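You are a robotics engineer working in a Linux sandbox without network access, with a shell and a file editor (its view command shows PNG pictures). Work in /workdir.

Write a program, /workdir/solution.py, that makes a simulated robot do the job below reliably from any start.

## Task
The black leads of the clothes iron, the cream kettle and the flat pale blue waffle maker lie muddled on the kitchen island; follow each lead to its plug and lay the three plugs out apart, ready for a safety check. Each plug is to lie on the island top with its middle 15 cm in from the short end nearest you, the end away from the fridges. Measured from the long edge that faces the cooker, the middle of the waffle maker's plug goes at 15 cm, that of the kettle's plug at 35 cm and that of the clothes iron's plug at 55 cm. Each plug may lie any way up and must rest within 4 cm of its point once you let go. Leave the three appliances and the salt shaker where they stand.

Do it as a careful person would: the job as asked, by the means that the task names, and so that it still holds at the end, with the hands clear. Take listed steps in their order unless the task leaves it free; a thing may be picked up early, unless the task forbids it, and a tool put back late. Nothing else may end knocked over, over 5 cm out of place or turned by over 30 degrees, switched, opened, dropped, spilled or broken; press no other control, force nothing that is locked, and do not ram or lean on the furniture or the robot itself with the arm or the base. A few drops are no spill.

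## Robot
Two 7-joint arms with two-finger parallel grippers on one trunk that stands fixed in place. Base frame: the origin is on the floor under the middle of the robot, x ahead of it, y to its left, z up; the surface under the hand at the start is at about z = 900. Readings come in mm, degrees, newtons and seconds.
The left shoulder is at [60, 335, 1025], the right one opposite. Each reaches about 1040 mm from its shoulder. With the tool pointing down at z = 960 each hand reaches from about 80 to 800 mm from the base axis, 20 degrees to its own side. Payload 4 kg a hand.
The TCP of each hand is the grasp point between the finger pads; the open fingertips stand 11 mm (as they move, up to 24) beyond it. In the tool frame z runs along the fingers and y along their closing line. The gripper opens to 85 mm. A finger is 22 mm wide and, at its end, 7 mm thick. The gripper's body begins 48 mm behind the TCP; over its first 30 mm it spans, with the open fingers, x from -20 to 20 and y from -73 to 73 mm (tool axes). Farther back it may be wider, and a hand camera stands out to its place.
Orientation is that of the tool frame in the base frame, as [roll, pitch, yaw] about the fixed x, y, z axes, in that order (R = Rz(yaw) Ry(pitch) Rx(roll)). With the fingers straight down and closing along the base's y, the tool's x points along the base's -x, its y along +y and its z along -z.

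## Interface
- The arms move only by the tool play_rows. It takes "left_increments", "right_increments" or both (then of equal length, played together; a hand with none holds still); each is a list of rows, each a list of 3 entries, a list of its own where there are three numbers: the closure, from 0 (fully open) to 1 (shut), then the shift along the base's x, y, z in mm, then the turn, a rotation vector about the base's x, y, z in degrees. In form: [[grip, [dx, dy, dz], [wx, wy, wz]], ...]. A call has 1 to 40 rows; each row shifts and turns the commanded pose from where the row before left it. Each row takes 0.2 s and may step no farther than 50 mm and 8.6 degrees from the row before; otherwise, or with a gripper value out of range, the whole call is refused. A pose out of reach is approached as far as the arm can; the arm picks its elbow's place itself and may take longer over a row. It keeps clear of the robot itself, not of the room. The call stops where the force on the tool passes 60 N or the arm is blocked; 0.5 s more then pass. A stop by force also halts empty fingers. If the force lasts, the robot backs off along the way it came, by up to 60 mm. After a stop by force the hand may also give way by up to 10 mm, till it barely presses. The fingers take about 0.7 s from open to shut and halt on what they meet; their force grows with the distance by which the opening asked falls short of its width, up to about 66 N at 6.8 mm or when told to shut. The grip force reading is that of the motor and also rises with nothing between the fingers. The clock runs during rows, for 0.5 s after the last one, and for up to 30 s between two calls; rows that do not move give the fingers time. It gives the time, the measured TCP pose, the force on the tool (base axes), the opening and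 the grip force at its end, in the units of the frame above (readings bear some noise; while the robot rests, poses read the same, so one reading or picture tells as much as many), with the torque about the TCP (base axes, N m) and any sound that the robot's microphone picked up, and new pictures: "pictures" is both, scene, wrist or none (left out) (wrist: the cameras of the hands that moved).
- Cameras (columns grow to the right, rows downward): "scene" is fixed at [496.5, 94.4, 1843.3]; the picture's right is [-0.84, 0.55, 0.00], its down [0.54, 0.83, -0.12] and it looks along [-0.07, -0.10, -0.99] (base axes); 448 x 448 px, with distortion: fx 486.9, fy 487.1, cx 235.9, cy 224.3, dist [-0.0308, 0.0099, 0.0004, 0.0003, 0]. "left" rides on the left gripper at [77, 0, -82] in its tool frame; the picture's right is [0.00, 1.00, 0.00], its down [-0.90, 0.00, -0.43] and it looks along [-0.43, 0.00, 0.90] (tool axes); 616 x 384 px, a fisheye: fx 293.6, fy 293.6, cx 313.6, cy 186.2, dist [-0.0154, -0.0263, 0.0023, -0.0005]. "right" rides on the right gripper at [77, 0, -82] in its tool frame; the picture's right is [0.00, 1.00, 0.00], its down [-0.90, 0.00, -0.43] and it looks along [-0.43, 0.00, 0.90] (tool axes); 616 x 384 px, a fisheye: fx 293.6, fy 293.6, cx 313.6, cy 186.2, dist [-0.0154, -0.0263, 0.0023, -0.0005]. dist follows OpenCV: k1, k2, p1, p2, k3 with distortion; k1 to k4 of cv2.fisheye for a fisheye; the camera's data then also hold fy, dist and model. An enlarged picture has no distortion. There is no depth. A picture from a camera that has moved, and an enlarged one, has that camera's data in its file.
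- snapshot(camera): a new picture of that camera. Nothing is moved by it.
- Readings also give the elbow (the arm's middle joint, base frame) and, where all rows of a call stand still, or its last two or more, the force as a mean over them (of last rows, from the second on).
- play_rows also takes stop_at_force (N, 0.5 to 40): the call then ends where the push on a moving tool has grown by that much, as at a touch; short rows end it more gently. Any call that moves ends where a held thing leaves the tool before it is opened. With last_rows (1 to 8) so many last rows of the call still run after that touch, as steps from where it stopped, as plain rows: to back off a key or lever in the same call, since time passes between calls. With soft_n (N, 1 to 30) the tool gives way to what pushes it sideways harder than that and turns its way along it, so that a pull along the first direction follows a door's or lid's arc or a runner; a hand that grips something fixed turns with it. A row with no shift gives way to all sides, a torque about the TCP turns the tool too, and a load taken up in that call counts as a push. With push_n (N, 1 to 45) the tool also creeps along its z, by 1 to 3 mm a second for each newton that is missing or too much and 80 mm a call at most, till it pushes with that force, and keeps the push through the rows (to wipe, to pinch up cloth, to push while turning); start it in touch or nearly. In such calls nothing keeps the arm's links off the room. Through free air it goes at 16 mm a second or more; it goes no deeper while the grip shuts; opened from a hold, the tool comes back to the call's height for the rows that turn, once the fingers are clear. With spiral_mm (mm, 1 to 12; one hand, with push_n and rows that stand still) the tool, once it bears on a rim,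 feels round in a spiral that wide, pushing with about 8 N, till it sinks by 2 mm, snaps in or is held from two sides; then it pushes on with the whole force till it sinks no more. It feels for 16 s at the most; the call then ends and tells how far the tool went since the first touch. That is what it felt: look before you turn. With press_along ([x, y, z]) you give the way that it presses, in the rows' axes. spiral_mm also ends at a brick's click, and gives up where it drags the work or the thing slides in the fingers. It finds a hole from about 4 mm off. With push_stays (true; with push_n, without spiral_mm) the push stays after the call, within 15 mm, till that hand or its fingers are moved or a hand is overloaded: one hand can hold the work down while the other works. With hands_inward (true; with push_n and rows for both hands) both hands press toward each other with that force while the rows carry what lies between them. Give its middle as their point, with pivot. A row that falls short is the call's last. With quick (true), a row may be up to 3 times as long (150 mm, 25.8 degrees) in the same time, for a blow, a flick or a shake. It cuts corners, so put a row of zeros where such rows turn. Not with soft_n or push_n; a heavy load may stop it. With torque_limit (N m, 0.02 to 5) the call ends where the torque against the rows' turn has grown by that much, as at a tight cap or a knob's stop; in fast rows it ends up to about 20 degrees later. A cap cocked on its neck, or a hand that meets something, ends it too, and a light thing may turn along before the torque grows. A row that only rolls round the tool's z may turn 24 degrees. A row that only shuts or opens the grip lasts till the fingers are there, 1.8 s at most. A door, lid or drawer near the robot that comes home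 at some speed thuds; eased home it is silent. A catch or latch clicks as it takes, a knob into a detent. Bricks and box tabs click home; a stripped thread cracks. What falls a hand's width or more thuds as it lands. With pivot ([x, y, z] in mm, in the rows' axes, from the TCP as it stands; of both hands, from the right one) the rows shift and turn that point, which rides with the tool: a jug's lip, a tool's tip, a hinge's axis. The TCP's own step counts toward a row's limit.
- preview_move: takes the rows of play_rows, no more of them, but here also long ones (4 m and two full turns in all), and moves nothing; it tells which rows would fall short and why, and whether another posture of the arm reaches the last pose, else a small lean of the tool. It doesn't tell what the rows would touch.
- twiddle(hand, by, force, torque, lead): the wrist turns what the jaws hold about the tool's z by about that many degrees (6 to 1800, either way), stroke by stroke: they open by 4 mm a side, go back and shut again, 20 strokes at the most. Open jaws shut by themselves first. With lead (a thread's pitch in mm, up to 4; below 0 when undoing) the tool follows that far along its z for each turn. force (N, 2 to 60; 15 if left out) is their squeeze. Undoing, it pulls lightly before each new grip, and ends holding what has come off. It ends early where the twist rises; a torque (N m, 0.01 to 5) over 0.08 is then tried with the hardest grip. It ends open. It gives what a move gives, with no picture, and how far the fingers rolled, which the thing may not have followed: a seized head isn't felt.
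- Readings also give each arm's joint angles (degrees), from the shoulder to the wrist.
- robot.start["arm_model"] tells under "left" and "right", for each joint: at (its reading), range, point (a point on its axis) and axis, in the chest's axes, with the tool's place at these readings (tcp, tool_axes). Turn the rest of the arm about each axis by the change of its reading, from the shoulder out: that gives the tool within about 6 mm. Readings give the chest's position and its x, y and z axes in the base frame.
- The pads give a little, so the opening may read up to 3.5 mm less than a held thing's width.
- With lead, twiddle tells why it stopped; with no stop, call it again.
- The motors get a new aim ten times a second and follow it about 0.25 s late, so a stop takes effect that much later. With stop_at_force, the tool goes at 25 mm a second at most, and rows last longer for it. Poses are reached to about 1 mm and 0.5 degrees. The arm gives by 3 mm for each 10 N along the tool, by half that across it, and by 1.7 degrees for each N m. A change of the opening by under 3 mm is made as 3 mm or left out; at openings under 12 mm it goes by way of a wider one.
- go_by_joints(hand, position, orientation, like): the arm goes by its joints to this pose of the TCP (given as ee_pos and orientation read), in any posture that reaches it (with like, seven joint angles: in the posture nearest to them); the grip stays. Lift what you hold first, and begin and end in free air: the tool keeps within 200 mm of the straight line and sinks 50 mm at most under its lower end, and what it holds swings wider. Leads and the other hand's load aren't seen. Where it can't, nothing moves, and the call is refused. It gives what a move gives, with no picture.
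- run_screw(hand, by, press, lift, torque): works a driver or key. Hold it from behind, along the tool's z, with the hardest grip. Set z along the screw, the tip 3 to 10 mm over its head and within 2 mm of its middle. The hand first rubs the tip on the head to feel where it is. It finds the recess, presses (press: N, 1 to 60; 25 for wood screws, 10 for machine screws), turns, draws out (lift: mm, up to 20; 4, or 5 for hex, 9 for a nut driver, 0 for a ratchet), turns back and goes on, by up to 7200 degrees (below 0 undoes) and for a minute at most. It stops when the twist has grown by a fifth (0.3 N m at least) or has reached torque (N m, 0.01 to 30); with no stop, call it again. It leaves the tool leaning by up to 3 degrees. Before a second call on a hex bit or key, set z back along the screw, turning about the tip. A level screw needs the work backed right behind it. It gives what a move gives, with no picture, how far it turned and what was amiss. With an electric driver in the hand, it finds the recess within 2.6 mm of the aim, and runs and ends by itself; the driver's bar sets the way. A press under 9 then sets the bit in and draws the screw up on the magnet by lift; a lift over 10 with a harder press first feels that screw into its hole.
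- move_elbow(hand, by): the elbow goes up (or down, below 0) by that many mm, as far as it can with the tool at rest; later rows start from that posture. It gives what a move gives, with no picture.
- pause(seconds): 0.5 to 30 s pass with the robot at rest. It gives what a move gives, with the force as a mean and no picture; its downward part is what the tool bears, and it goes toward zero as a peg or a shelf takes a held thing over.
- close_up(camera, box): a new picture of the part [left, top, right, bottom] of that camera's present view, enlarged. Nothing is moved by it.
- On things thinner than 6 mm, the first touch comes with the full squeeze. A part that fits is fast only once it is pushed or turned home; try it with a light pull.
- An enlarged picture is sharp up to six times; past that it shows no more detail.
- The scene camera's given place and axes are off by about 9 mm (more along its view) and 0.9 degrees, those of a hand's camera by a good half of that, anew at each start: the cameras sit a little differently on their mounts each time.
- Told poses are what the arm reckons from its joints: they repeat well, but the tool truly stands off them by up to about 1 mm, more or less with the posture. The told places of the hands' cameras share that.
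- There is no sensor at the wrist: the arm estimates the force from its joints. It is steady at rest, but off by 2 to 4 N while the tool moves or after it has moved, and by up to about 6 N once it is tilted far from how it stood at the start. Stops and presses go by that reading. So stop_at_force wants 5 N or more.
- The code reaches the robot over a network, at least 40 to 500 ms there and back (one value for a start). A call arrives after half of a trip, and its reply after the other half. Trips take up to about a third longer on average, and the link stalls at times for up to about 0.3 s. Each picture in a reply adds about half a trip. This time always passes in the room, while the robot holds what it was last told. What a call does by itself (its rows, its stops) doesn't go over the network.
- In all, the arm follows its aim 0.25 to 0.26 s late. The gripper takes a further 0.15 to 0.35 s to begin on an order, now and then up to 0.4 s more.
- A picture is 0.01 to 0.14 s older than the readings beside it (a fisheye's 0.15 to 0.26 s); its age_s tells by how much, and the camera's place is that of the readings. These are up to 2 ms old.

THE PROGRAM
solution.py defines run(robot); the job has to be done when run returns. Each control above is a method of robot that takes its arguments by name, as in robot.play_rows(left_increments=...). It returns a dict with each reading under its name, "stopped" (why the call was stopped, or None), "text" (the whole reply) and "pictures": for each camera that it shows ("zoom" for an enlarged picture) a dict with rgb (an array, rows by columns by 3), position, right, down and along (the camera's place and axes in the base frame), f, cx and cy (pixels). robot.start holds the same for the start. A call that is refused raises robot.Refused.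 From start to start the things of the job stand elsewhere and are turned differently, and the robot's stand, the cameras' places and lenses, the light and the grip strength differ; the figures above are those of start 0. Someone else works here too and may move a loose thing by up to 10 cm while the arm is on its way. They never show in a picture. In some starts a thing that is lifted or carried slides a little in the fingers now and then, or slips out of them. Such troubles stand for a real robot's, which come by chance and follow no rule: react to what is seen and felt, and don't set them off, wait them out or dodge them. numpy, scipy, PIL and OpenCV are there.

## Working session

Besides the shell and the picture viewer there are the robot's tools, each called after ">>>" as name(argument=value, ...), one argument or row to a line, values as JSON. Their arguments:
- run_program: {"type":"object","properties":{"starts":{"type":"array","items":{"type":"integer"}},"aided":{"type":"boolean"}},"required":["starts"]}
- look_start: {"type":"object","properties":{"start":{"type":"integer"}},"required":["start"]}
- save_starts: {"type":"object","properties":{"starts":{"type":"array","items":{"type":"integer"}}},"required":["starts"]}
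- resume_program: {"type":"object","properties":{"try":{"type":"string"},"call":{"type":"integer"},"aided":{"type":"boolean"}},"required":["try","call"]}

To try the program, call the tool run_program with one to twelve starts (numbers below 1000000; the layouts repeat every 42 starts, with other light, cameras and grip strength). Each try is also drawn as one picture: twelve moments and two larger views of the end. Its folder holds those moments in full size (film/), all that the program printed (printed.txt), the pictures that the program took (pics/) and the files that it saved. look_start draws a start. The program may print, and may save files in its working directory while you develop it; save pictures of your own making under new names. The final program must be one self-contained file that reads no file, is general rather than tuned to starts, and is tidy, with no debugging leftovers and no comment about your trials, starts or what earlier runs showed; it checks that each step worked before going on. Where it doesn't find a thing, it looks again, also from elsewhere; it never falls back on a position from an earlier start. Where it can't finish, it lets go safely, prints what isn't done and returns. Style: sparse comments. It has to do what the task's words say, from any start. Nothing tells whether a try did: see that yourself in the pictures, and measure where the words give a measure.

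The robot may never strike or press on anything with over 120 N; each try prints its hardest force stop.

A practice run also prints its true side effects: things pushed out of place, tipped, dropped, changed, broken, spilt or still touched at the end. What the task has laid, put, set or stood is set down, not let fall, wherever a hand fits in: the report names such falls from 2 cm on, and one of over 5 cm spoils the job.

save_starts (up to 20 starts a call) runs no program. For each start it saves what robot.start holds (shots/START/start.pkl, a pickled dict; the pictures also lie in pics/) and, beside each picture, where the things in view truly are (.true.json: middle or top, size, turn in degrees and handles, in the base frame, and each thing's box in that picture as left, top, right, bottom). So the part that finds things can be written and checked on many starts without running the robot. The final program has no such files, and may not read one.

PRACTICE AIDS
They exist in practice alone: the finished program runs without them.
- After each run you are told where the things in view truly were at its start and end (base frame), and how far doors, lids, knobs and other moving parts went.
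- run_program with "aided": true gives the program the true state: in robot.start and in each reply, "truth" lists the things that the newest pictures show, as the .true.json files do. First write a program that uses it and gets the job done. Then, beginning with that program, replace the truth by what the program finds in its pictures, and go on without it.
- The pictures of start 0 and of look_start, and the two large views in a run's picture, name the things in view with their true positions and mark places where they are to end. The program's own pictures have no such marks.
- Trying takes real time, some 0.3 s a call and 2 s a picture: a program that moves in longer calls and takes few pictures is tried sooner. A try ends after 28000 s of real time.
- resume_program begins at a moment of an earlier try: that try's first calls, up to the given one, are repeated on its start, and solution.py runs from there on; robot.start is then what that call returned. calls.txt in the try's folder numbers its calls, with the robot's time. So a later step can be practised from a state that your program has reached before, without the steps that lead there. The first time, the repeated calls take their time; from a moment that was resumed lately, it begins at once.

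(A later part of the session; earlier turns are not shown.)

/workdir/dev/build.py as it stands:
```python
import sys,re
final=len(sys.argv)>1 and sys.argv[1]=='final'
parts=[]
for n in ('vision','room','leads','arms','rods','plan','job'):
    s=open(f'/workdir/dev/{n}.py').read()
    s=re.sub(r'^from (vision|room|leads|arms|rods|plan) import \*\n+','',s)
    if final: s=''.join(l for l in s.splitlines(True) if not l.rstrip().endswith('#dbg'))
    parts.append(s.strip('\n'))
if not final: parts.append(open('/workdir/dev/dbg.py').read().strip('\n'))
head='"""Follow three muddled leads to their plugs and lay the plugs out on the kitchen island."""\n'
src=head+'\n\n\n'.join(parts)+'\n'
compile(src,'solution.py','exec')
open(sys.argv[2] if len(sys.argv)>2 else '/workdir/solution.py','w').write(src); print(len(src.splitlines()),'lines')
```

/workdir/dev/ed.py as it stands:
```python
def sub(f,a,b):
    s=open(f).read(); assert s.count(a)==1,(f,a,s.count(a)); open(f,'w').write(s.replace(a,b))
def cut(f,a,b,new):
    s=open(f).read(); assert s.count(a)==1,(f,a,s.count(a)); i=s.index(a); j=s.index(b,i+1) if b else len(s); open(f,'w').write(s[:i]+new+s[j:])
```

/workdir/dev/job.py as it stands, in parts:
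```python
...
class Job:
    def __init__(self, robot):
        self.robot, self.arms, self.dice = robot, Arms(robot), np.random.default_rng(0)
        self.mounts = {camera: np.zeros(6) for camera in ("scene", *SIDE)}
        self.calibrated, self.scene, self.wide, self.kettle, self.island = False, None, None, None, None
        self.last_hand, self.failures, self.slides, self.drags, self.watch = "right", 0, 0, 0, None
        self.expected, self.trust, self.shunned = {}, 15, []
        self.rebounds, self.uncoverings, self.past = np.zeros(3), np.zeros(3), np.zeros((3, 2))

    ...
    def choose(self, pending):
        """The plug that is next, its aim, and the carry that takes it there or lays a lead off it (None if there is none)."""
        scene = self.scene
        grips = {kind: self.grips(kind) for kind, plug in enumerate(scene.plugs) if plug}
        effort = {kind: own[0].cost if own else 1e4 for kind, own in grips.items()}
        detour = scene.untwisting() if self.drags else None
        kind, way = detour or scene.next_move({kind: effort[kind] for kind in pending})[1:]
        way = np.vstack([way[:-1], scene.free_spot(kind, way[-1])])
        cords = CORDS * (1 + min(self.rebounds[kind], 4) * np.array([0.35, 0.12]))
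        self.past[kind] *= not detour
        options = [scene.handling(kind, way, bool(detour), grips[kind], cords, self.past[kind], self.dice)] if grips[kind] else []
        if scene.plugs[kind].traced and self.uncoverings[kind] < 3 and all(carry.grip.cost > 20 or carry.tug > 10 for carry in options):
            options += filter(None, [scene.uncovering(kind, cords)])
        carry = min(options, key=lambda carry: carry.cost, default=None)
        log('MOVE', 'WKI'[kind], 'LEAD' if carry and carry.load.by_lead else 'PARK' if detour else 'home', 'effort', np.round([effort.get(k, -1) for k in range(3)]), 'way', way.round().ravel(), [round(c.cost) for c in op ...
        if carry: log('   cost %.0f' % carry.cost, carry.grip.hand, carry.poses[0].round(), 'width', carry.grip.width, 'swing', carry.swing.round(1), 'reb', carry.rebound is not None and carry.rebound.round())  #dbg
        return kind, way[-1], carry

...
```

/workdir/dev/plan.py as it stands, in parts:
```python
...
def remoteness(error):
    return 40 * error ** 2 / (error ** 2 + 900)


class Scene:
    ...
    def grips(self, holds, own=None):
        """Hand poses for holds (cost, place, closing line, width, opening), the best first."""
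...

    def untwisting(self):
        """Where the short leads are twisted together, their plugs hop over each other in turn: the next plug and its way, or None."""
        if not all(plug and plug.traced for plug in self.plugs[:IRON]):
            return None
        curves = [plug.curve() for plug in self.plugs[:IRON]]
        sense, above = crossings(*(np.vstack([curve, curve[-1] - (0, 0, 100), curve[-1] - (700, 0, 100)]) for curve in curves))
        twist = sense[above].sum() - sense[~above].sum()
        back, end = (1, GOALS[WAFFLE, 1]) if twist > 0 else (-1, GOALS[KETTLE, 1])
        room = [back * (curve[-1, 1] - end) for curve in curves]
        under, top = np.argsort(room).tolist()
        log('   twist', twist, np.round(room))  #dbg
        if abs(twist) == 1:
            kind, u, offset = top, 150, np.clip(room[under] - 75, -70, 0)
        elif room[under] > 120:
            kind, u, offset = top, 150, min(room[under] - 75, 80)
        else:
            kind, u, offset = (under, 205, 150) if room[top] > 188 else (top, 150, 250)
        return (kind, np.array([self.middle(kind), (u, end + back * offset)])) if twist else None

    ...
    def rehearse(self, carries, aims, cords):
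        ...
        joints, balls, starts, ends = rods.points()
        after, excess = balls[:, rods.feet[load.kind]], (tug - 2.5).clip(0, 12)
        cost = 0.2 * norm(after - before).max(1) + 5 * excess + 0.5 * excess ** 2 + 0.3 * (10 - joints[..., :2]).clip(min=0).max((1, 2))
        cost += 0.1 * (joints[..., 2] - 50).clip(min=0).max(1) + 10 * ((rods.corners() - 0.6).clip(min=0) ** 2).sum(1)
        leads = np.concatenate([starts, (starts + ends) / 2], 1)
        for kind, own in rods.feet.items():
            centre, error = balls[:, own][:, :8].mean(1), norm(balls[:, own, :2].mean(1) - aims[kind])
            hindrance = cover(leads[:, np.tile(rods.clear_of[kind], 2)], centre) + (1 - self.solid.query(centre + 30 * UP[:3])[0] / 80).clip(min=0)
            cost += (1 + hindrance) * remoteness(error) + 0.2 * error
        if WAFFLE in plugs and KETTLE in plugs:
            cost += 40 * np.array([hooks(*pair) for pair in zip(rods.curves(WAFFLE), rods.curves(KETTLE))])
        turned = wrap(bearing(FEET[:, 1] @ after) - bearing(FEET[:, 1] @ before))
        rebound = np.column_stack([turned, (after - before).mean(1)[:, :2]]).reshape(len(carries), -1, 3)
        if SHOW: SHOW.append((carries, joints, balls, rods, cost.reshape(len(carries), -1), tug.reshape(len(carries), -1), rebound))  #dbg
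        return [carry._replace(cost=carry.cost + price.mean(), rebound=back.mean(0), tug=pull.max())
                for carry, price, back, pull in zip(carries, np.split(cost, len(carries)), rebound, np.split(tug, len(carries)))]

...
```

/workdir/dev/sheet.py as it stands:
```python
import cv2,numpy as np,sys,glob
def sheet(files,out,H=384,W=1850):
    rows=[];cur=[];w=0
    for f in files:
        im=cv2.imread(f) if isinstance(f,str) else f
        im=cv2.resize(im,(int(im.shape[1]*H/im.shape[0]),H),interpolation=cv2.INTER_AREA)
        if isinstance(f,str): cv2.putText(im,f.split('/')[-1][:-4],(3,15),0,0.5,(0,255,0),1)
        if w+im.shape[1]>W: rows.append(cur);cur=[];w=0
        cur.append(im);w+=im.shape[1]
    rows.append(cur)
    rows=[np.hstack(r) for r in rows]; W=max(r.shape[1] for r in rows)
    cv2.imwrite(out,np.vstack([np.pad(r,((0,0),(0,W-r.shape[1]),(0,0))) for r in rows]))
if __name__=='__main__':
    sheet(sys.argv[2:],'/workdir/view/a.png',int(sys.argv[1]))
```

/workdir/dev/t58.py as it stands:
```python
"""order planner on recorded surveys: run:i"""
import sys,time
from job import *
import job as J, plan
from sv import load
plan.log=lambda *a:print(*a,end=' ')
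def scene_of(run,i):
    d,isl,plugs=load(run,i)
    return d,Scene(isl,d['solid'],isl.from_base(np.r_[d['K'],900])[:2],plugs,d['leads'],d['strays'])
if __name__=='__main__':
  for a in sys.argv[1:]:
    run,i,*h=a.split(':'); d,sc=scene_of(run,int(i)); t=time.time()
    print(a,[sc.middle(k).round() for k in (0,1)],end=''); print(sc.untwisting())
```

>>> run_program(
  starts=[53,71,72,50],
  aided=true,
)

```text
start 53: the program ran to its end; ended at 895 s after 329 calls; force stops 0; side effects: none; picture: runs/024_start53/film.png
truly, at the start (base frame, mm): waffle iron plug middle [651.0, -13.0, 921.0], turned 36.0 degrees; island top top [958.0, -258.0, 900.0], turned -45.0 degrees; kettle base plug middle [719.0, 88.0, 921.0], turned 61.0 degrees; iron plug middle [810.0, 121.0, 921.0], turned -3.0 degrees; waffle iron cord middle [637.0, -134.0, 980.0]; kettle base cord middle [700.0, -9.0, 929.0]
truly, at the end (base frame, mm): waffle iron plug middle [473.0, -65.0, 921.0], turned 118.0 degrees; kettle base plug middle [618.0, 67.0, 922.0], turned -24.0 degrees; iron plug middle [762.0, 211.0, 921.0], turned 18.0 degrees; waffle iron lid middle [699.0, -331.0, 955.0], turned to -0.0 degrees (shut 0.0, open 100.0); waffle iron middle [705.0, -338.0, 931.0], turned 45.0 degrees; waffle iron cord middle [574.0, -175.0, 962.0]
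truly, parts that move: waffle iron lid turns from 0 (shut) to 100 (open) degrees: -0 at the start, -0 to -0 on the way, -0 at the end; kettle lid turns from 0 (shut) to 82 (open) degrees: -0 at the start, -0 to -0 on the way, -0 at the end; kettle switch turns from 0 (shut) to 14 (open) degrees: 0 at the start, 0 to 0 on the way, 0 at the end; right stool seat slides from 0 (shut) to 140 (open) mm: 135 at the start, 135 to 135 on the way, 135 at the end; waffle iron dial turns from 0 (shut) to 200 (open) degrees: 0 at the start, 0 to 0 on the way, 0 at the end; iron heat dial turns from 0 (shut) to 270 (open) degrees: 0 at the start, 0 to 0 on the way, 0 at the end
The three plugs lie at their points.
[ 6. 14. 11.] surveys 8 {'MOVE': 7, 'PARK': 1} {} t894 real 2904

start 71: the program ran to its end; ended at 1046 s after 399 calls; force stops 0; side effects: none; picture: runs/024_start71/film.png
truly, at the start (base frame, mm): waffle iron plug middle [710.0, -86.0, 921.0], turned -172.0 degrees; island top top [993.0, -293.0, 900.0], turned -45.0 degrees; kettle base plug middle [719.0, -7.0, 921.0], turned -52.0 degrees; iron plug middle [859.0, 53.0, 921.0], turned -74.0 degrees; waffle iron cord middle [638.0, -134.0, 912.0]; kettle base cord middle [682.0, -84.0, 929.0]; waffle iron lid middle [734.0, -367.0, 955.0], turned to -0.0 degrees (shut 0.0, open 100.0); kettle lid middle [836.0, -153.0, 1115.0], turned to -0.0 degrees (shut 0.0, open 82.0); waffle iron middle [741.0, -373.0, 931.0], turned 45.0 degrees; kettle middle [857.0, -133.0, 1014.0], turned 45.0 degrees; kettle base middle [834.0, -156.0, 911.0], turned 45.0 degrees
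truly, at the end (base frame, mm): waffle iron plug middle [517.0, -95.0, 920.0], turned -105.0 degrees; island top top [993.0, -293.0, 900.0], turned -45.0 degrees; kettle base plug middle [657.0, 62.0, 919.0], turned 3.0 degrees; iron plug middle [796.0, 186.0, 921.0], turned -61.0 degrees; waffle iron lid middle [734.0, -367.0, 955.0], turned to -0.0 degrees (shut 0.0, open 100.0); waffle iron middle [741.0, -373.0, 931.0], turned 45.0 degrees; waffle iron cord middle [570.0, -200.0, 908.0]
truly, parts that move: waffle iron lid turns from 0 (shut) to 100 (open) degrees: -0 at the start, -0 to -0 on the way, -0 at the end; kettle lid turns from 0 (shut) to 82 (open) degrees: -0 at the start, -0 to -0 on the way, -0 at the end; kettle switch turns from 0 (shut) to 14 (open) degrees: 0 at the start, 0 to 0 on the way, 0 at the end; iron heat dial turns from 0 (shut) to 270 (open) degrees: 0 at the start, 0 to 0 on the way, 0 at the end; right stool seat slides from 0 (shut) to 140 (open) mm: 135 at the start, 135 to 135 on the way, 135 at the end; waffle iron dial turns from 0 (shut) to 200 (open) degrees: 0 at the start, 0 to 0 on the way, 0 at the end
The three plugs lie at their points.
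[ 6. 17.  2.] surveys 10 {'left the tool': 1, 'PARK': 4, 'FAILED': 2, 'MOVE': 9, 'LEAD': 1} {} t1046 real 3116

start 72: the program ran to its end; ended at 682 s after 223 calls; force stops 0; side effects: none; picture: runs/024_start72/film.png
truly, at the start (base frame, mm): waffle iron plug middle [510.0, -92.0, 921.0], turned 80.0 degrees; island top top [923.0, -293.0, 900.0], turned -45.0 degrees; kettle base plug middle [630.0, -55.0, 921.0], turned -97.0 degrees; iron plug middle [706.0, 85.0, 921.0], turned -80.0 degrees; kettle base cord middle [604.0, -24.0, 909.0]; waffle iron cord middle [652.0, -94.0, 929.0]; kettle lid middle [766.0, -153.0, 1115.0], turned to -0.0 degrees (shut 0.0, open 82.0)
truly, at the end (base frame, mm): waffle iron plug middle [438.0, -96.0, 921.0], turned -54.0 degrees; island top top [923.0, -293.0, 900.0], turned -45.0 degrees; kettle base plug middle [582.0, 49.0, 921.0], turned 24.0 degrees; iron plug middle [716.0, 185.0, 921.0], turned -81.0 degrees; waffle iron lid middle [664.0, -367.0, 955.0], turned to -0.0 degrees (shut 0.0, open 100.0); waffle iron middle [670.0, -373.0, 931.0], turned 45.0 degrees; waffle iron dial middle [793.0, -425.0, 931.0], turned to 0.0 degrees (shut 0.0, open 200.0)
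truly, parts that move: kettle lid turns from 0 (shut) to 82 (open) degrees: -0 at the start, -0 to -0 on the way, -0 at the end; waffle iron lid turns from 0 (shut) to 100 (open) degrees: -0 at the start, -0 to -0 on the way, -0 at the end; waffle iron dial turns from 0 (shut) to 200 (open) degrees: 0 at the start, 0 to 0 on the way, 0 at the end; kettle switch turns from 0 (shut) to 14 (open) degrees: 0 at the start, 0 to 0 on the way, 0 at the end; iron heat dial turns from 0 (shut) to 270 (open) degrees: 0 at the start, 0 to 0 on the way, 0 at the end; right stool seat slides from 0 (shut) to 140 (open) mm: 135 at the start, 135 to 135 on the way, 135 at the end
The three plugs lie at their points.
[3. 3. 9.] surveys 7 {'MISSING': 1, 'MOVE': 5} {} t682 real 1865

start 50: the program ran to its end; ended at 671 s after 240 calls; force stops 0; side effects: none; picture: runs/024_start50/film.png
truly, at the start (base frame, mm): waffle iron plug middle [579.0, -145.0, 921.0], turned 152.0 degrees; island top top [958.0, -329.0, 900.0], turned -45.0 degrees; kettle base plug middle [691.0, -98.0, 921.0], turned -146.0 degrees; iron plug middle [714.0, 17.0, 921.0], turned -175.0 degrees; kettle base cord middle [704.0, -42.0, 921.0]
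truly, at the end (base frame, mm): waffle iron plug middle [476.0, -130.0, 919.0], turned -103.0 degrees; island top top [958.0, -329.0, 900.0], turned -45.0 degrees; kettle base plug middle [625.0, 1.0, 921.0], turned 135.0 degrees; iron plug middle [766.0, 149.0, 920.0], turned 177.0 degrees; waffle iron lid middle [699.0, -402.0, 955.0], turned to -0.0 degrees (shut 0.0, open 100.0); waffle iron middle [705.0, -408.0, 931.0], turned 45.0 degrees
truly, parts that move: waffle iron lid turns from 0 (shut) to 100 (open) degrees: -0 at the start, -0 to -0 on the way, -0 at the end; kettle lid turns from 0 (shut) to 82 (open) degrees: -0 at the start, -0 to -0 on the way, -0 at the end; waffle iron dial turns from 0 (shut) to 200 (open) degrees: 0 at the start, 0 to 0 on the way, 0 at the end; kettle switch turns from 0 (shut) to 14 (open) degrees: 0 at the start, 0 to 0 on the way, 0 at the end; right stool seat slides from 0 (shut) to 140 (open) mm: 135 at the start, 135 to 135 on the way, 135 at the end; iron heat dial turns from 0 (shut) to 270 (open) degrees: 0 at the start, 0 to 0 on the way, 0 at the end
The three plugs lie at their points.
[ 2. 11.  7.] surveys 6 {'MOVE': 5} {} t670 real 2178
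```

```bash
cd /workdir/dev; export OMP_NUM_THREADS=1 OPENBLAS_NUM_THREADS=1; bash lg2.sh 024_start53 024_start71 024_start72 024_start50; grep -h "twist" ../runs/024_start*/log.txt; python sv.py 024_start53 2 3 4 5 6 7 024_start71 1 2 3 4 5 6 7 8 9
```

```text
== 024_start53
S0 m63 L450 L325 L630 [181 101 113] | W home [9 2 18] c170 w36 spin71 g36.4 F5 tug 11.6
S1 m99 L455 L325!e20!y L630 [43 113 113] | W home [9 12 23] c168 w36 spin17 g36.0 F5 tug 3.0
S2 m22 L450 L330!e20!y L670 [15 141 114] | I home [2 29 19] c23 w36 spin0 g36.0 F3 tug 0.0
S3 m23 L550!e10!y L320!e20!y L1310 [22 136 7] | K home [11 11 5] c234 w36 spin-180 g36.4 F5 tug 3.6
S4 m143 L450 L325 L665 [64 18 11] | W PARK [7 2 5] c140 w36 spin-42 g36.0 F4 tug 6.1
S5 m138 L455 L325!y L750 [154 35 11] | W home [12 21 5] c89 w36 spin21 g37.6 F4 tug 1.7
S6 m205 L450 L325!y L1310 [6 33 11] | K home [12 23 5] c53 w23 spin-5 g24.0 F3 tug 3.6
S7 m219 L450 L320 L1310 [6 14 11] [6 14 11]
== 024_start71
S0 m42 L445 L320 L390 [199 85 149] | I home [13 13 6] c9 w36 spin0 g36.0 F3 tug 0.0
S1 m72 L455 L320 L310 [199 85 2] | K home [15 13 5] c175 w36 spin122 g36.0 F4 tug 4.1
S2 m90 L450 L320 L310 [195 6 2] | W LEAD [35 2 3] c184 w7 spin45 g4.0 F2 tug 4.7
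S3 m183 L445 L320 L310 [297 6 2] | W home [6 2 3] c146 w36 spin60 g36.0 F5 tug 7.5
S4 m173 L450 L320 L310 [7 283 2] | K PARK [1 37 3] c94 w11 spin-64 SLIP g17.2 FAILED take
S5 m242 L445 L320 L310 [9 287 2] | W PARK [3 25 3] c131 w36 spin22 g36.0 F3 tug 3.3
S6 m213 L445 L320 L310 [51 303 2] | K PARK [6 38 3] c140 w11 spin-143 FAILED take
S7 m243 L440 L315 L310 [50 307 2] | K PARK [8 46 3] c144 w23 spin-174 g24.1 F6 tug 6.0
S8 m283 L450 L320 L310 [50 17 2] | W home [11 27 3] c46 w36 spin-18 g36.0 F3 tug 1.5
S9 m278 L450 L320 L310 [6 17 2] [6 17 2]
== 024_start72
S0 m48 L450 L325 L245 [69 111 104] | W home [2 20 2] c110 w36 spin-191 g35.9 F6 tug 2.0
S1 m91 L330 L245 MISSING [39 122 104]
S2 m189 L450 L330 L245 [39 122 104] | I home [17 8 2] c2 w36 spin0 g35.9 F3 tug 0.0
S3 m278 L450 L330 L175 [39 122 9] | K home [12 5 2] c96 w36 spin116 g35.9 F4 tug 5.0
S4 m260 L450!e14!y L320 L175 [39 31 9] | K home [12 2 2] c95 w36 spin36 g35.9 F3 tug 3.6
S5 m289 L455 L325 L175 [39 3 9] | W home [14 9 2] c60 w36 spin22 g36.8 F4 tug 1.3
S6 m284 L450 L325 L175 [3 3 9] [3 3 9]
== 024_start50
S0 m38 L450 L330 L205 [103 130 142] | W home [0 28 5] c110 w36 spin101 g36.0 F13 tug 5.6
S1 m138 L445 L320 L175 [14 154 208] | I home [0 3 30] c38 w23 spin0 g24.1 F5 tug 0.0
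S2 m238 L445 L320 L140 [14 151 7] | K home [0 6 46] c108 w36 spin-65 g36.0 F7 tug 6.0
S3 m241 L450 L325 L140 [141 12 7] | W home [0 4 42] c25 w36 spin12 g36.0 F4 tug 2.1
S4 m213 L450 L325 L140 [2 70 7] | K home [0 1 46] c14 w36 spin-39 g36.0 F4 tug 2.6
S5 m249 L450 L325 L140 [2 11 7] [2 11 7]
   twist 0.0 [65. -6.]
   twist 0.0 [202.  67.]
   twist 2.0 [ 69. 218.]
   twist 0.0 [ 59. -37.]
   twist 0.0 [213. -36.]
   twist -1.0 [198. 275.]
   twist 1.0 [  2. -77.]
   twist -1.0 [250. 285.]
   twist -1.0 [248. 287.]
   twist 0.0 [246.  -9.]
```

View /workdir/view/a.png

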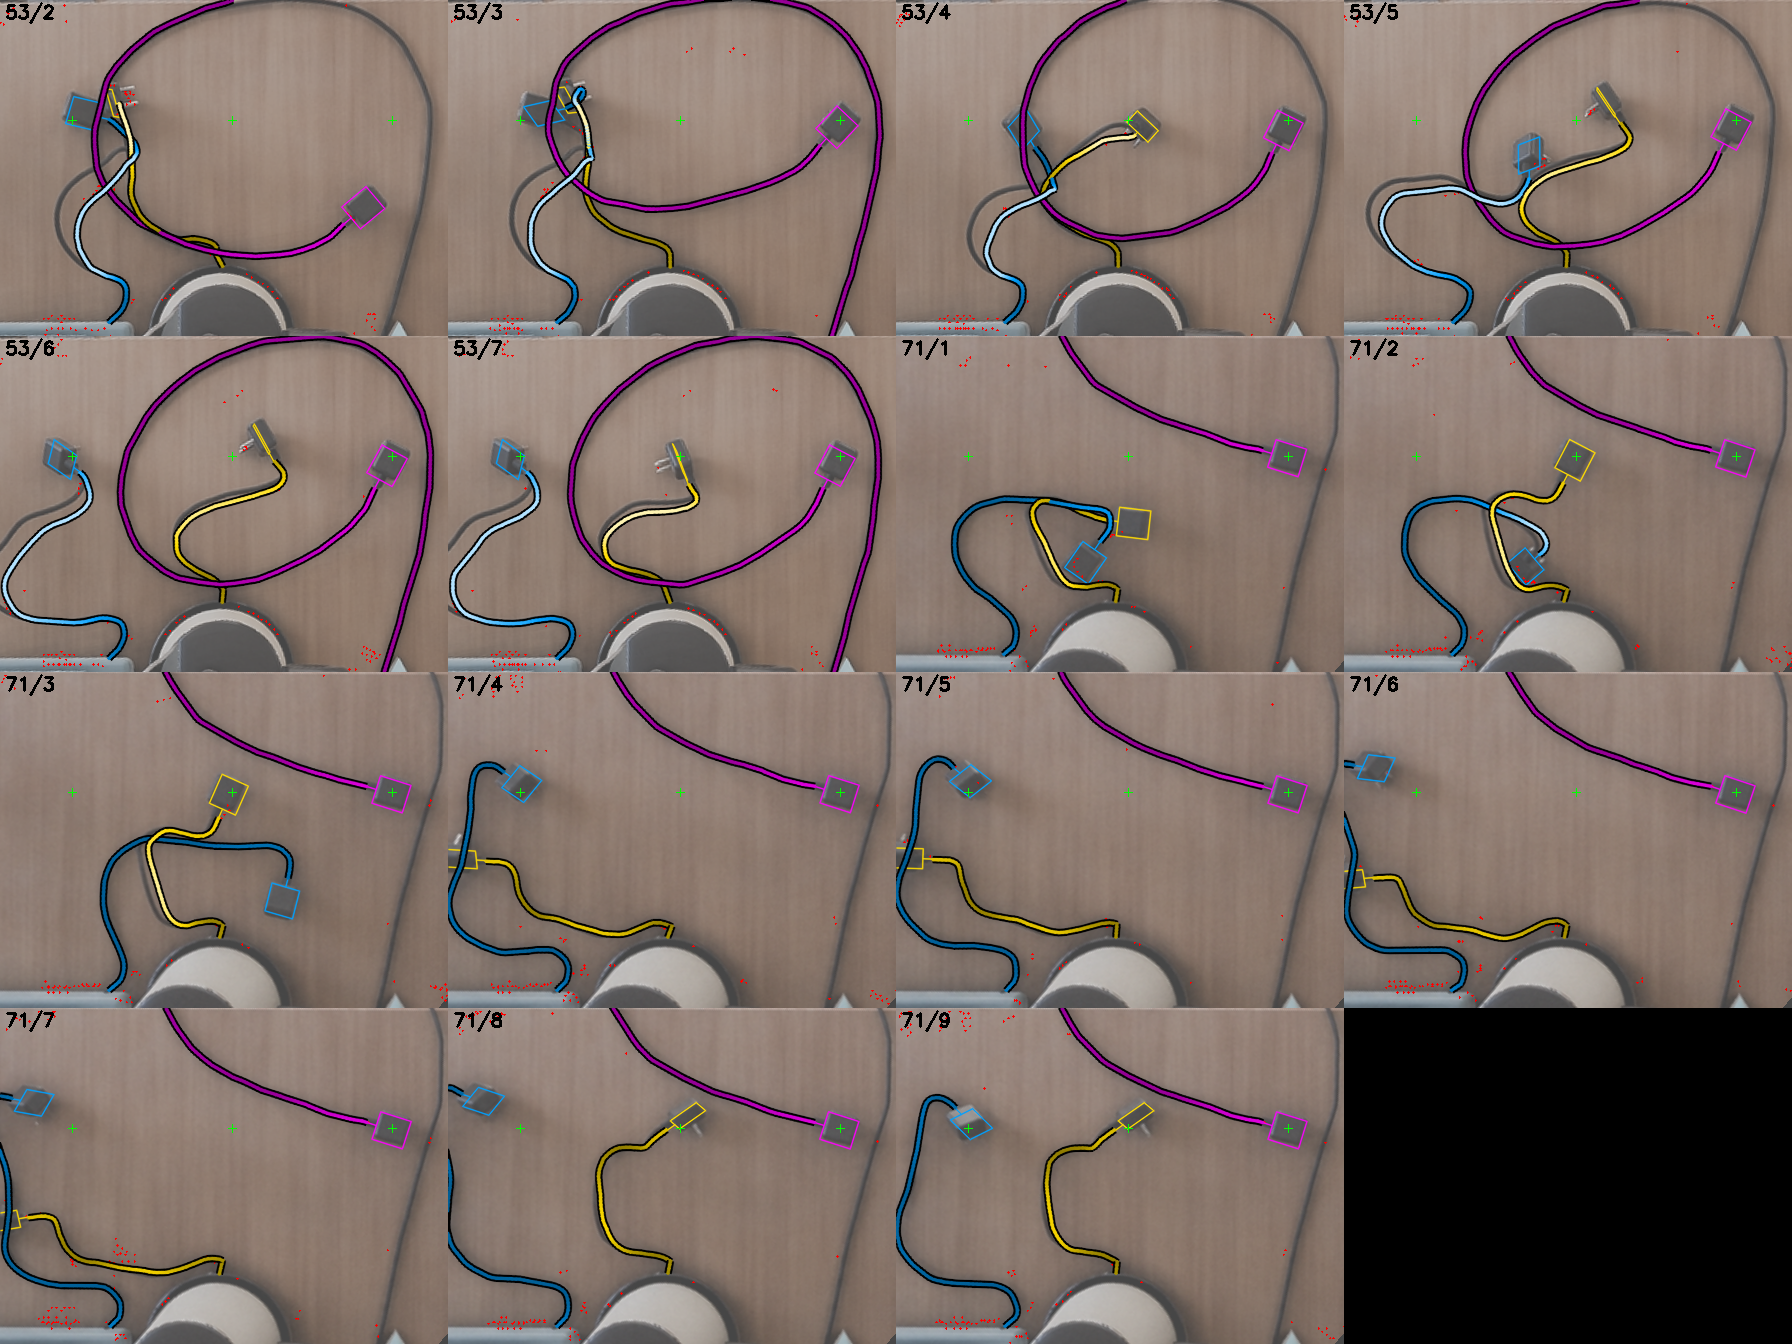

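```bash
cd /workdir/dev; python - <<'E'
from ed import *
f='plan.py'
sub(f,"def untwisting(self):","def untwisting(self, least):")
sub(f,"(u, end + back * offset)])) if twist else None","(u, end + back * offset)])) if abs(twist) >= least else None")
sub(f,"            cost += (1 + hindrance) * remoteness(error) + 0.2 * error\n","            cost += (1 + hindrance) * remoteness(error) + 0.2 * error + (95 - centre[:, :2].min(1)).clip(min=0)\n")
sub(f,"cost += 40 * np.array([hooks","cost += 30 * np.array([hooks")
f='job.py'
sub(f,"detour = scene.untwisting() if self.drags else None","detour = scene.untwisting(1 if self.hopped else 2) if self.drags else None\n        self.hopped = bool(detour)")
sub(f,"self.past[kind] *= not detour","self.past[kind] *= not self.hopped")
sub(f,"way, bool(detour), grips[kind]","way, self.hopped, grips[kind]")
sub(f,"self.last_hand, self.failures, self.slides, self.drags, self.watch = \"right\", 0, 0, 0, None","self.last_hand, self.watch, self.hopped = \"right\", None, False\n        self.failures, self.slides, self.drags = 0, 0, 0")
E
python build.py; sed -i 's/untwisting()/untwisting(1)/' t58.py; python -m pyflakes ../solution.py 2>&1 | head
```

```text
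1686 lines
python3.13: No module named pyflakes
```

>>> run_program(
  starts=[57,64,65,77,75,76,62,66],
  aided=true,
)

```text
start 57: the program ran to its end; ended at 547 s after 195 calls; force stops 0; side effects: none; picture: runs/025_start57/film.png
truly, at the start (base frame, mm): waffle iron plug middle [642.0, -144.0, 921.0], turned 14.0 degrees; kettle base plug middle [755.0, 31.0, 921.0], turned -49.0 degrees; iron plug middle [798.0, 95.0, 921.0], turned -143.0 degrees; waffle iron cord middle [636.0, -198.0, 926.0]; kettle base cord middle [689.0, -66.0, 916.0]; waffle iron lid middle [734.0, -367.0, 955.0], turned to -0.0 degrees (shut 0.0, open 100.0); kettle lid middle [836.0, -153.0, 1115.0], turned to -0.0 degrees (shut 0.0, open 82.0); waffle iron middle [741.0, -373.0, 931.0], turned 45.0 degrees
truly, at the end (base frame, mm): waffle iron plug middle [537.0, -102.0, 921.0], turned 63.0 degrees; island top top [993.0, -293.0, 900.0], turned -45.0 degrees; kettle base plug middle [647.0, 49.0, 921.0], turned -21.0 degrees; iron plug middle [794.0, 189.0, 921.0], turned -142.0 degrees; waffle iron lid middle [734.0, -367.0, 955.0], turned to -0.0 degrees (shut 0.0, open 100.0); waffle iron middle [741.0, -373.0, 931.0], turned 45.0 degrees
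truly, parts that move: waffle iron lid turns from 0 (shut) to 100 (open) degrees: -0 at the start, -0 to -0 on the way, -0 at the end; kettle lid turns from 0 (shut) to 82 (open) degrees: -0 at the start, -0 to -0 on the way, -0 at the end; kettle switch turns from 0 (shut) to 14 (open) degrees: 0 at the start, 0 to 0 on the way, 0 at the end; right stool seat slides from 0 (shut) to 140 (open) mm: 135 at the start, 135 to 135 on the way, 135 at the end; iron heat dial turns from 0 (shut) to 270 (open) degrees: 0 at the start, 0 to 0 on the way, 0 at the end
The three plugs lie at their points.
[25.  8.  4.] surveys 5 {'MOVE': 4} {} t546 real 1616

start 64: the program ran to its end; ended at 524 s after 189 calls; force stops 0; side effects: none; picture: runs/025_start64/film.png
truly, at the start (base frame, mm): waffle iron plug middle [513.0, -257.0, 920.0], turned -35.0 degrees; island top top [887.0, -329.0, 900.0], turned -45.0 degrees; kettle base plug middle [598.0, -122.0, 921.0], turned 124.0 degrees; iron plug middle [611.0, -4.0, 920.0], turned -41.0 degrees; waffle iron cord middle [492.0, -239.0, 907.0]; kettle base cord middle [639.0, -97.0, 935.0]; iron cord middle [660.0, -56.0, 870.0]; kettle lid middle [730.0, -188.0, 1115.0], turned to -0.0 degrees (shut 0.0, open 82.0); waffle iron lid middle [628.0, -402.0, 955.0], turned to -0.0 degrees (shut 0.0, open 100.0); kettle middle [751.0, -169.0, 1014.0], turned 45.0 degrees
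truly, at the end (base frame, mm): waffle iron plug middle [412.0, -128.0, 920.0], turned 72.0 degrees; island top top [887.0, -329.0, 900.0], turned -45.0 degrees; kettle base plug middle [559.0, -3.0, 918.0], turned 68.0 degrees; iron plug middle [683.0, 142.0, 920.0], turned -39.0 degrees; waffle iron lid middle [628.0, -402.0, 955.0], turned to -0.0 degrees (shut 0.0, open 100.0); waffle iron middle [635.0, -408.0, 931.0], turned 45.0 degrees; waffle iron dial middle [758.0, -461.0, 931.0], turned to 0.0 degrees (shut 0.0, open 200.0); waffle iron cord middle [503.0, -199.0, 907.0]
truly, parts that move: kettle lid turns from 0 (shut) to 82 (open) degrees: -0 at the start, -0 to -0 on the way, -0 at the end; waffle iron lid turns from 0 (shut) to 100 (open) degrees: -0 at the start, -0 to -0 on the way, -0 at the end; waffle iron dial turns from 0 (shut) to 200 (open) degrees: 0 at the start, 0 to 0 on the way, 0 at the end; kettle switch turns from 0 (shut) to 14 (open) degrees: 0 at the start, 0 to 0 on the way, 0 at the end; right stool seat slides from 0 (shut) to 140 (open) mm: 135 at the start, 135 to 135 on the way, 135 at the end; iron heat dial turns from 0 (shut) to 270 (open) degrees: 0 at the start, 0 to 0 on the way, 0 at the end
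The three plugs lie at their points.
[ 8. 18. 11.] surveys 5 {'MOVE': 4} {} t524 real 1591

start 65: the program ran to its end; ended at 525 s after 192 calls; force stops 0; side effects: none; picture: runs/025_start65/film.png
truly, at the start (base frame, mm): waffle iron plug middle [598.0, -121.0, 921.0], turned 74.0 degrees; kettle base plug middle [693.0, 21.0, 921.0], turned 64.0 degrees; iron plug middle [717.0, 107.0, 921.0], turned 65.0 degrees; waffle iron cord middle [669.0, -132.0, 959.0]; waffle iron lid middle [699.0, -331.0, 955.0], turned to -0.0 degrees (shut 0.0, open 100.0); kettle lid middle [801.0, -117.0, 1115.0], turned to -0.0 degrees (shut 0.0, open 82.0); kettle base cord middle [729.0, 5.0, 941.0]; waffle iron middle [705.0, -338.0, 931.0], turned 45.0 degrees; kettle middle [821.0, -98.0, 1014.0], turned 45.0 degrees; kettle base middle [799.0, -120.0, 911.0], turned 45.0 degrees
truly, at the end (base frame, mm): waffle iron plug middle [471.0, -64.0, 921.0], turned 70.0 degrees; kettle base plug middle [609.0, 81.0, 921.0], turned 38.0 degrees; iron plug middle [759.0, 222.0, 921.0], turned 39.0 degrees; waffle iron lid middle [699.0, -331.0, 955.0], turned to -0.0 degrees (shut 0.0, open 100.0); waffle iron middle [705.0, -338.0, 931.0], turned 45.0 degrees
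truly, parts that move: waffle iron lid turns from 0 (shut) to 100 (open) degrees: -0 at the start, -0 to -0 on the way, -0 at the end; kettle lid turns from 0 (shut) to 82 (open) degrees: -0 at the start, -0 to -0 on the way, -0 at the end; waffle iron dial turns from 0 (shut) to 200 (open) degrees: 0 at the start, 0 to 0 on the way, 0 at the end; kettle switch turns from 0 (shut) to 14 (open) degrees: 0 at the start, 0 to 0 on the way, 0 at the end; right stool seat slides from 0 (shut) to 140 (open) mm: 135 at the start, 135 to 135 on the way, 135 at the end; iron heat dial turns from 0 (shut) to 270 (open) degrees: 0 at the start, 0 to 0 on the way, 0 at the end
The three plugs lie at their points.
[ 7. 10.  1.] surveys 5 {'MOVE': 4} {} t525 real 1500

start 77: the program ran to its end; ended at 459 s after 143 calls; force stops 0; side effects: none; picture: runs/025_start77/film.png
truly, at the start (base frame, mm): waffle iron plug middle [594.0, -63.0, 921.0], turned -120.0 degrees; island top top [958.0, -258.0, 900.0], turned -45.0 degrees; kettle base plug middle [714.0, 61.0, 921.0], turned -117.0 degrees; iron plug middle [717.0, 144.0, 921.0], turned -43.0 degrees; waffle iron cord middle [551.0, -123.0, 909.0]; kettle base cord middle [648.0, 16.0, 911.0]; kettle lid middle [801.0, -117.0, 1115.0], turned to -0.0 degrees (shut 0.0, open 82.0); waffle iron lid middle [699.0, -331.0, 955.0], turned to -0.0 degrees (shut 0.0, open 100.0); waffle iron middle [705.0, -338.0, 931.0], turned 45.0 degrees; kettle middle [821.0, -98.0, 1014.0], turned 45.0 degrees; kettle base middle [799.0, -120.0, 911.0], turned 45.0 degrees; iron cord middle [769.0, 6.0, 888.0]
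truly, at the end (base frame, mm): waffle iron plug middle [471.0, -63.0, 921.0], turned -6.0 degrees; kettle base plug middle [609.0, 83.0, 921.0], turned -40.0 degrees; iron plug middle [754.0, 219.0, 921.0], turned -43.0 degrees; waffle iron lid middle [699.0, -331.0, 955.0], turned to -0.0 degrees (shut 0.0, open 100.0); waffle iron middle [705.0, -338.0, 931.0], turned 45.0 degrees; waffle iron cord middle [534.0, -197.0, 910.0]
truly, parts that move: kettle lid turns from 0 (shut) to 82 (open) degrees: -0 at the start, -0 to -0 on the way, -0 at the end; waffle iron lid turns from 0 (shut) to 100 (open) degrees: -0 at the start, -0 to -0 on the way, -0 at the end; waffle iron dial turns from 0 (shut) to 200 (open) degrees: 0 at the start, 0 to 0 on the way, 0 at the end; kettle switch turns from 0 (shut) to 14 (open) degrees: 0 at the start, 0 to 0 on the way, 0 at the end; right stool seat slides from 0 (shut) to 140 (open) mm: 135 at the start, 135 to 135 on the way, 135 at the end; iron heat dial turns from 0 (shut) to 270 (open) degrees: 0 at the start, 0 to 0 on the way, 0 at the end
The three plugs lie at their points.
[6. 9. 6.] surveys 5 {'MOVE': 3} {} t459 real 1273

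start 75: the program ran to its end; ended at 412 s after 152 calls; force stops 0; side effects: none; picture: runs/025_start75/film.png
truly, at the start (base frame, mm): waffle iron plug middle [522.0, -112.0, 920.0], turned 24.0 degrees; kettle base plug middle [603.0, -35.0, 921.0], turned 16.0 degrees; iron plug middle [732.0, 89.0, 921.0], turned 27.0 degrees; waffle iron cord middle [566.0, -172.0, 922.0]; kettle base cord middle [669.0, -111.0, 912.0]; kettle lid middle [801.0, -117.0, 1115.0], turned to -0.0 degrees (shut 0.0, open 82.0)
truly, at the end (base frame, mm): waffle iron plug middle [483.0, -61.0, 920.0], turned 35.0 degrees; kettle base plug middle [621.0, 85.0, 921.0], turned -21.0 degrees; iron plug middle [761.0, 220.0, 921.0], turned 28.0 degrees; waffle iron lid middle [699.0, -331.0, 955.0], turned to -0.0 degrees (shut 0.0, open 100.0); waffle iron middle [705.0, -338.0, 931.0], turned 45.0 degrees
truly, parts that move: kettle lid turns from 0 (shut) to 82 (open) degrees: -0 at the start, -0 to -0 on the way, -0 at the end; waffle iron lid turns from 0 (shut) to 100 (open) degrees: -0 at the start, -0 to -0 on the way, -0 at the end; waffle iron dial turns from 0 (shut) to 200 (open) degrees: 0 at the start, 0 to 0 on the way, 0 at the end; kettle switch turns from 0 (shut) to 14 (open) degrees: 0 at the start, 0 to 0 on the way, 0 at the end; right stool seat slides from 0 (shut) to 140 (open) mm: 135 at the start, 135 to 135 on the way, 135 at the end; iron heat dial turns from 0 (shut) to 270 (open) degrees: 0 at the start, 0 to 0 on the way, 0 at the end
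The three plugs lie at their points.
[6. 5. 2.] surveys 4 {'MOVE': 3} {} t412 real 1317

start 76: the program ran to its end; ended at 418 s after 131 calls; force stops 0; side effects: none; picture: runs/025_start76/film.png
truly, at the start (base frame, mm): waffle iron plug middle [536.0, -49.0, 921.0], turned -98.0 degrees; island top top [887.0, -329.0, 900.0], turned -45.0 degrees; kettle base plug middle [690.0, -8.0, 921.0], turned -14.0 degrees; iron plug middle [673.0, 84.0, 921.0], turned -131.0 degrees; waffle iron cord middle [487.0, -160.0, 912.0]; kettle base cord middle [612.0, -97.0, 917.0]; kettle lid middle [730.0, -188.0, 1115.0], turned to -0.0 degrees (shut 0.0, open 82.0); waffle iron lid middle [628.0, -402.0, 955.0], turned to -0.0 degrees (shut 0.0, open 100.0)
truly, at the end (base frame, mm): waffle iron plug middle [407.0, -130.0, 921.0], turned -70.0 degrees; island top top [887.0, -329.0, 900.0], turned -45.0 degrees; kettle base plug middle [534.0, 18.0, 920.0], turned 76.0 degrees; iron plug middle [684.0, 155.0, 921.0], turned -130.0 degrees; waffle iron lid middle [628.0, -402.0, 955.0], turned to -0.0 degrees (shut 0.0, open 100.0); waffle iron middle [635.0, -408.0, 931.0], turned 45.0 degrees; waffle iron cord middle [449.0, -234.0, 913.0]; waffle iron dial middle [758.0, -461.0, 931.0], turned to 0.0 degrees (shut 0.0, open 200.0)
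truly, parts that move: kettle lid turns from 0 (shut) to 82 (open) degrees: -0 at the start, -0 to -0 on the way, -0 at the end; waffle iron lid turns from 0 (shut) to 100 (open) degrees: -0 at the start, -0 to -0 on the way, -0 at the end; waffle iron dial turns from 0 (shut) to 200 (open) degrees: 0 at the start, 0 to 0 on the way, 0 at the end; kettle switch turns from 0 (shut) to 14 (open) degrees: 0 at the start, 0 to 0 on the way, 0 at the end; right stool seat slides from 0 (shut) to 140 (open) mm: 135 at the start, 135 to 135 on the way, 135 at the end; iron heat dial turns from 0 (shut) to 270 (open) degrees: 0 at the start, 0 to 0 on the way, 0 at the end
The three plugs lie at their points.
[ 2. 15.  6.] surveys 4 {'MOVE': 3} {} t418 real 1252

start 62: the program ran to its end; ended at 368 s after 135 calls; force stops 0; side effects: none; picture: runs/025_start62/film.png
truly, at the start (base frame, mm): waffle iron plug middle [580.0, -161.0, 921.0], turned -49.0 degrees; island top top [923.0, -293.0, 900.0], turned -45.0 degrees; kettle base plug middle [575.0, 4.0, 921.0], turned -8.0 degrees; iron plug middle [733.0, 90.0, 921.0], turned -106.0 degrees; kettle base cord middle [600.0, -103.0, 913.0]; waffle iron cord middle [542.0, -162.0, 912.0]
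truly, at the end (base frame, mm): waffle iron plug middle [451.0, -92.0, 921.0], turned 43.0 degrees; island top top [923.0, -293.0, 900.0], turned -45.0 degrees; kettle base plug middle [584.0, 46.0, 921.0], turned -14.0 degrees; iron plug middle [722.0, 188.0, 921.0], turned -106.0 degrees; waffle iron lid middle [664.0, -367.0, 955.0], turned to -0.0 degrees (shut 0.0, open 100.0); waffle iron middle [670.0, -373.0, 931.0], turned 45.0 degrees; waffle iron dial middle [793.0, -425.0, 931.0], turned to 0.0 degrees (shut 0.0, open 200.0); waffle iron cord middle [530.0, -168.0, 910.0]
truly, parts that move: waffle iron lid turns from 0 (shut) to 100 (open) degrees: -0 at the start, -0 to -0 on the way, -0 at the end; waffle iron dial turns from 0 (shut) to 200 (open) degrees: 0 at the start, 0 to 0 on the way, 0 at the end; kettle lid turns from 0 (shut) to 82 (open) degrees: -0 at the start, -0 to -0 on the way, -0 at the end; kettle switch turns from 0 (shut) to 14 (open) degrees: 0 at the start, 0 to 0 on the way, 0 at the end; right stool seat slides from 0 (shut) to 140 (open) mm: 135 at the start, 135 to 135 on the way, 135 at the end; iron heat dial turns from 0 (shut) to 270 (open) degrees: 0 at the start, 0 to 0 on the way, 0 at the end
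The three plugs lie at their points.
[10.  1.  2.] surveys 4 {'MOVE': 3} {} t368 real 1106

start 66: the program ran to its end; ended at 379 s after 130 calls; force stops 0; side effects: none; picture: runs/025_start66/film.png
truly, at the start (base frame, mm): waffle iron plug middle [533.0, -66.0, 921.0], turned 89.0 degrees; island top top [923.0, -293.0, 900.0], turned -45.0 degrees; kettle base plug middle [614.0, 4.0, 921.0], turned 169.0 degrees; iron plug middle [758.0, 75.0, 921.0], turned -49.0 degrees; waffle iron cord middle [665.0, -92.0, 923.0]; kettle lid middle [766.0, -153.0, 1115.0], turned to -0.0 degrees (shut 0.0, open 82.0); kettle base cord middle [673.0, 25.0, 918.0]; waffle iron lid middle [664.0, -367.0, 955.0], turned to -0.0 degrees (shut 0.0, open 100.0); kettle middle [786.0, -133.0, 1014.0], turned 45.0 degrees; waffle iron middle [670.0, -373.0, 931.0], turned 45.0 degrees; kettle base middle [764.0, -156.0, 911.0], turned 45.0 degrees; iron cord middle [786.0, -142.0, 912.0]
truly, at the end (base frame, mm): waffle iron plug middle [436.0, -93.0, 921.0], turned 88.0 degrees; island top top [923.0, -293.0, 900.0], turned -45.0 degrees; kettle base plug middle [582.0, 49.0, 921.0], turned 113.0 degrees; iron plug middle [724.0, 183.0, 921.0], turned -59.0 degrees; waffle iron lid middle [664.0, -367.0, 955.0], turned to -0.0 degrees (shut 0.0, open 100.0); waffle iron middle [670.0, -373.0, 931.0], turned 45.0 degrees; waffle iron dial middle [793.0, -425.0, 931.0], turned to 0.0 degrees (shut 0.0, open 200.0)
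truly, parts that move: kettle lid turns from 0 (shut) to 82 (open) degrees: -0 at the start, -0 to -0 on the way, -0 at the end; waffle iron lid turns from 0 (shut) to 100 (open) degrees: -0 at the start, -0 to -0 on the way, -0 at the end; waffle iron dial turns from 0 (shut) to 200 (open) degrees: 0 at the start, 0 to 0 on the way, 0 at the end; kettle switch turns from 0 (shut) to 14 (open) degrees: 0 at the start, 0 to 0 on the way, 0 at the end; right stool seat slides from 0 (shut) to 140 (open) mm: 135 at the start, 135 to 135 on the way, 135 at the end; iron heat dial turns from 0 (shut) to 270 (open) degrees: 0 at the start, 0 to 0 on the way, 0 at the end
The three plugs lie at their points.
[6. 3. 4.] surveys 4 {'MOVE': 3} {} t379 real 1312
```

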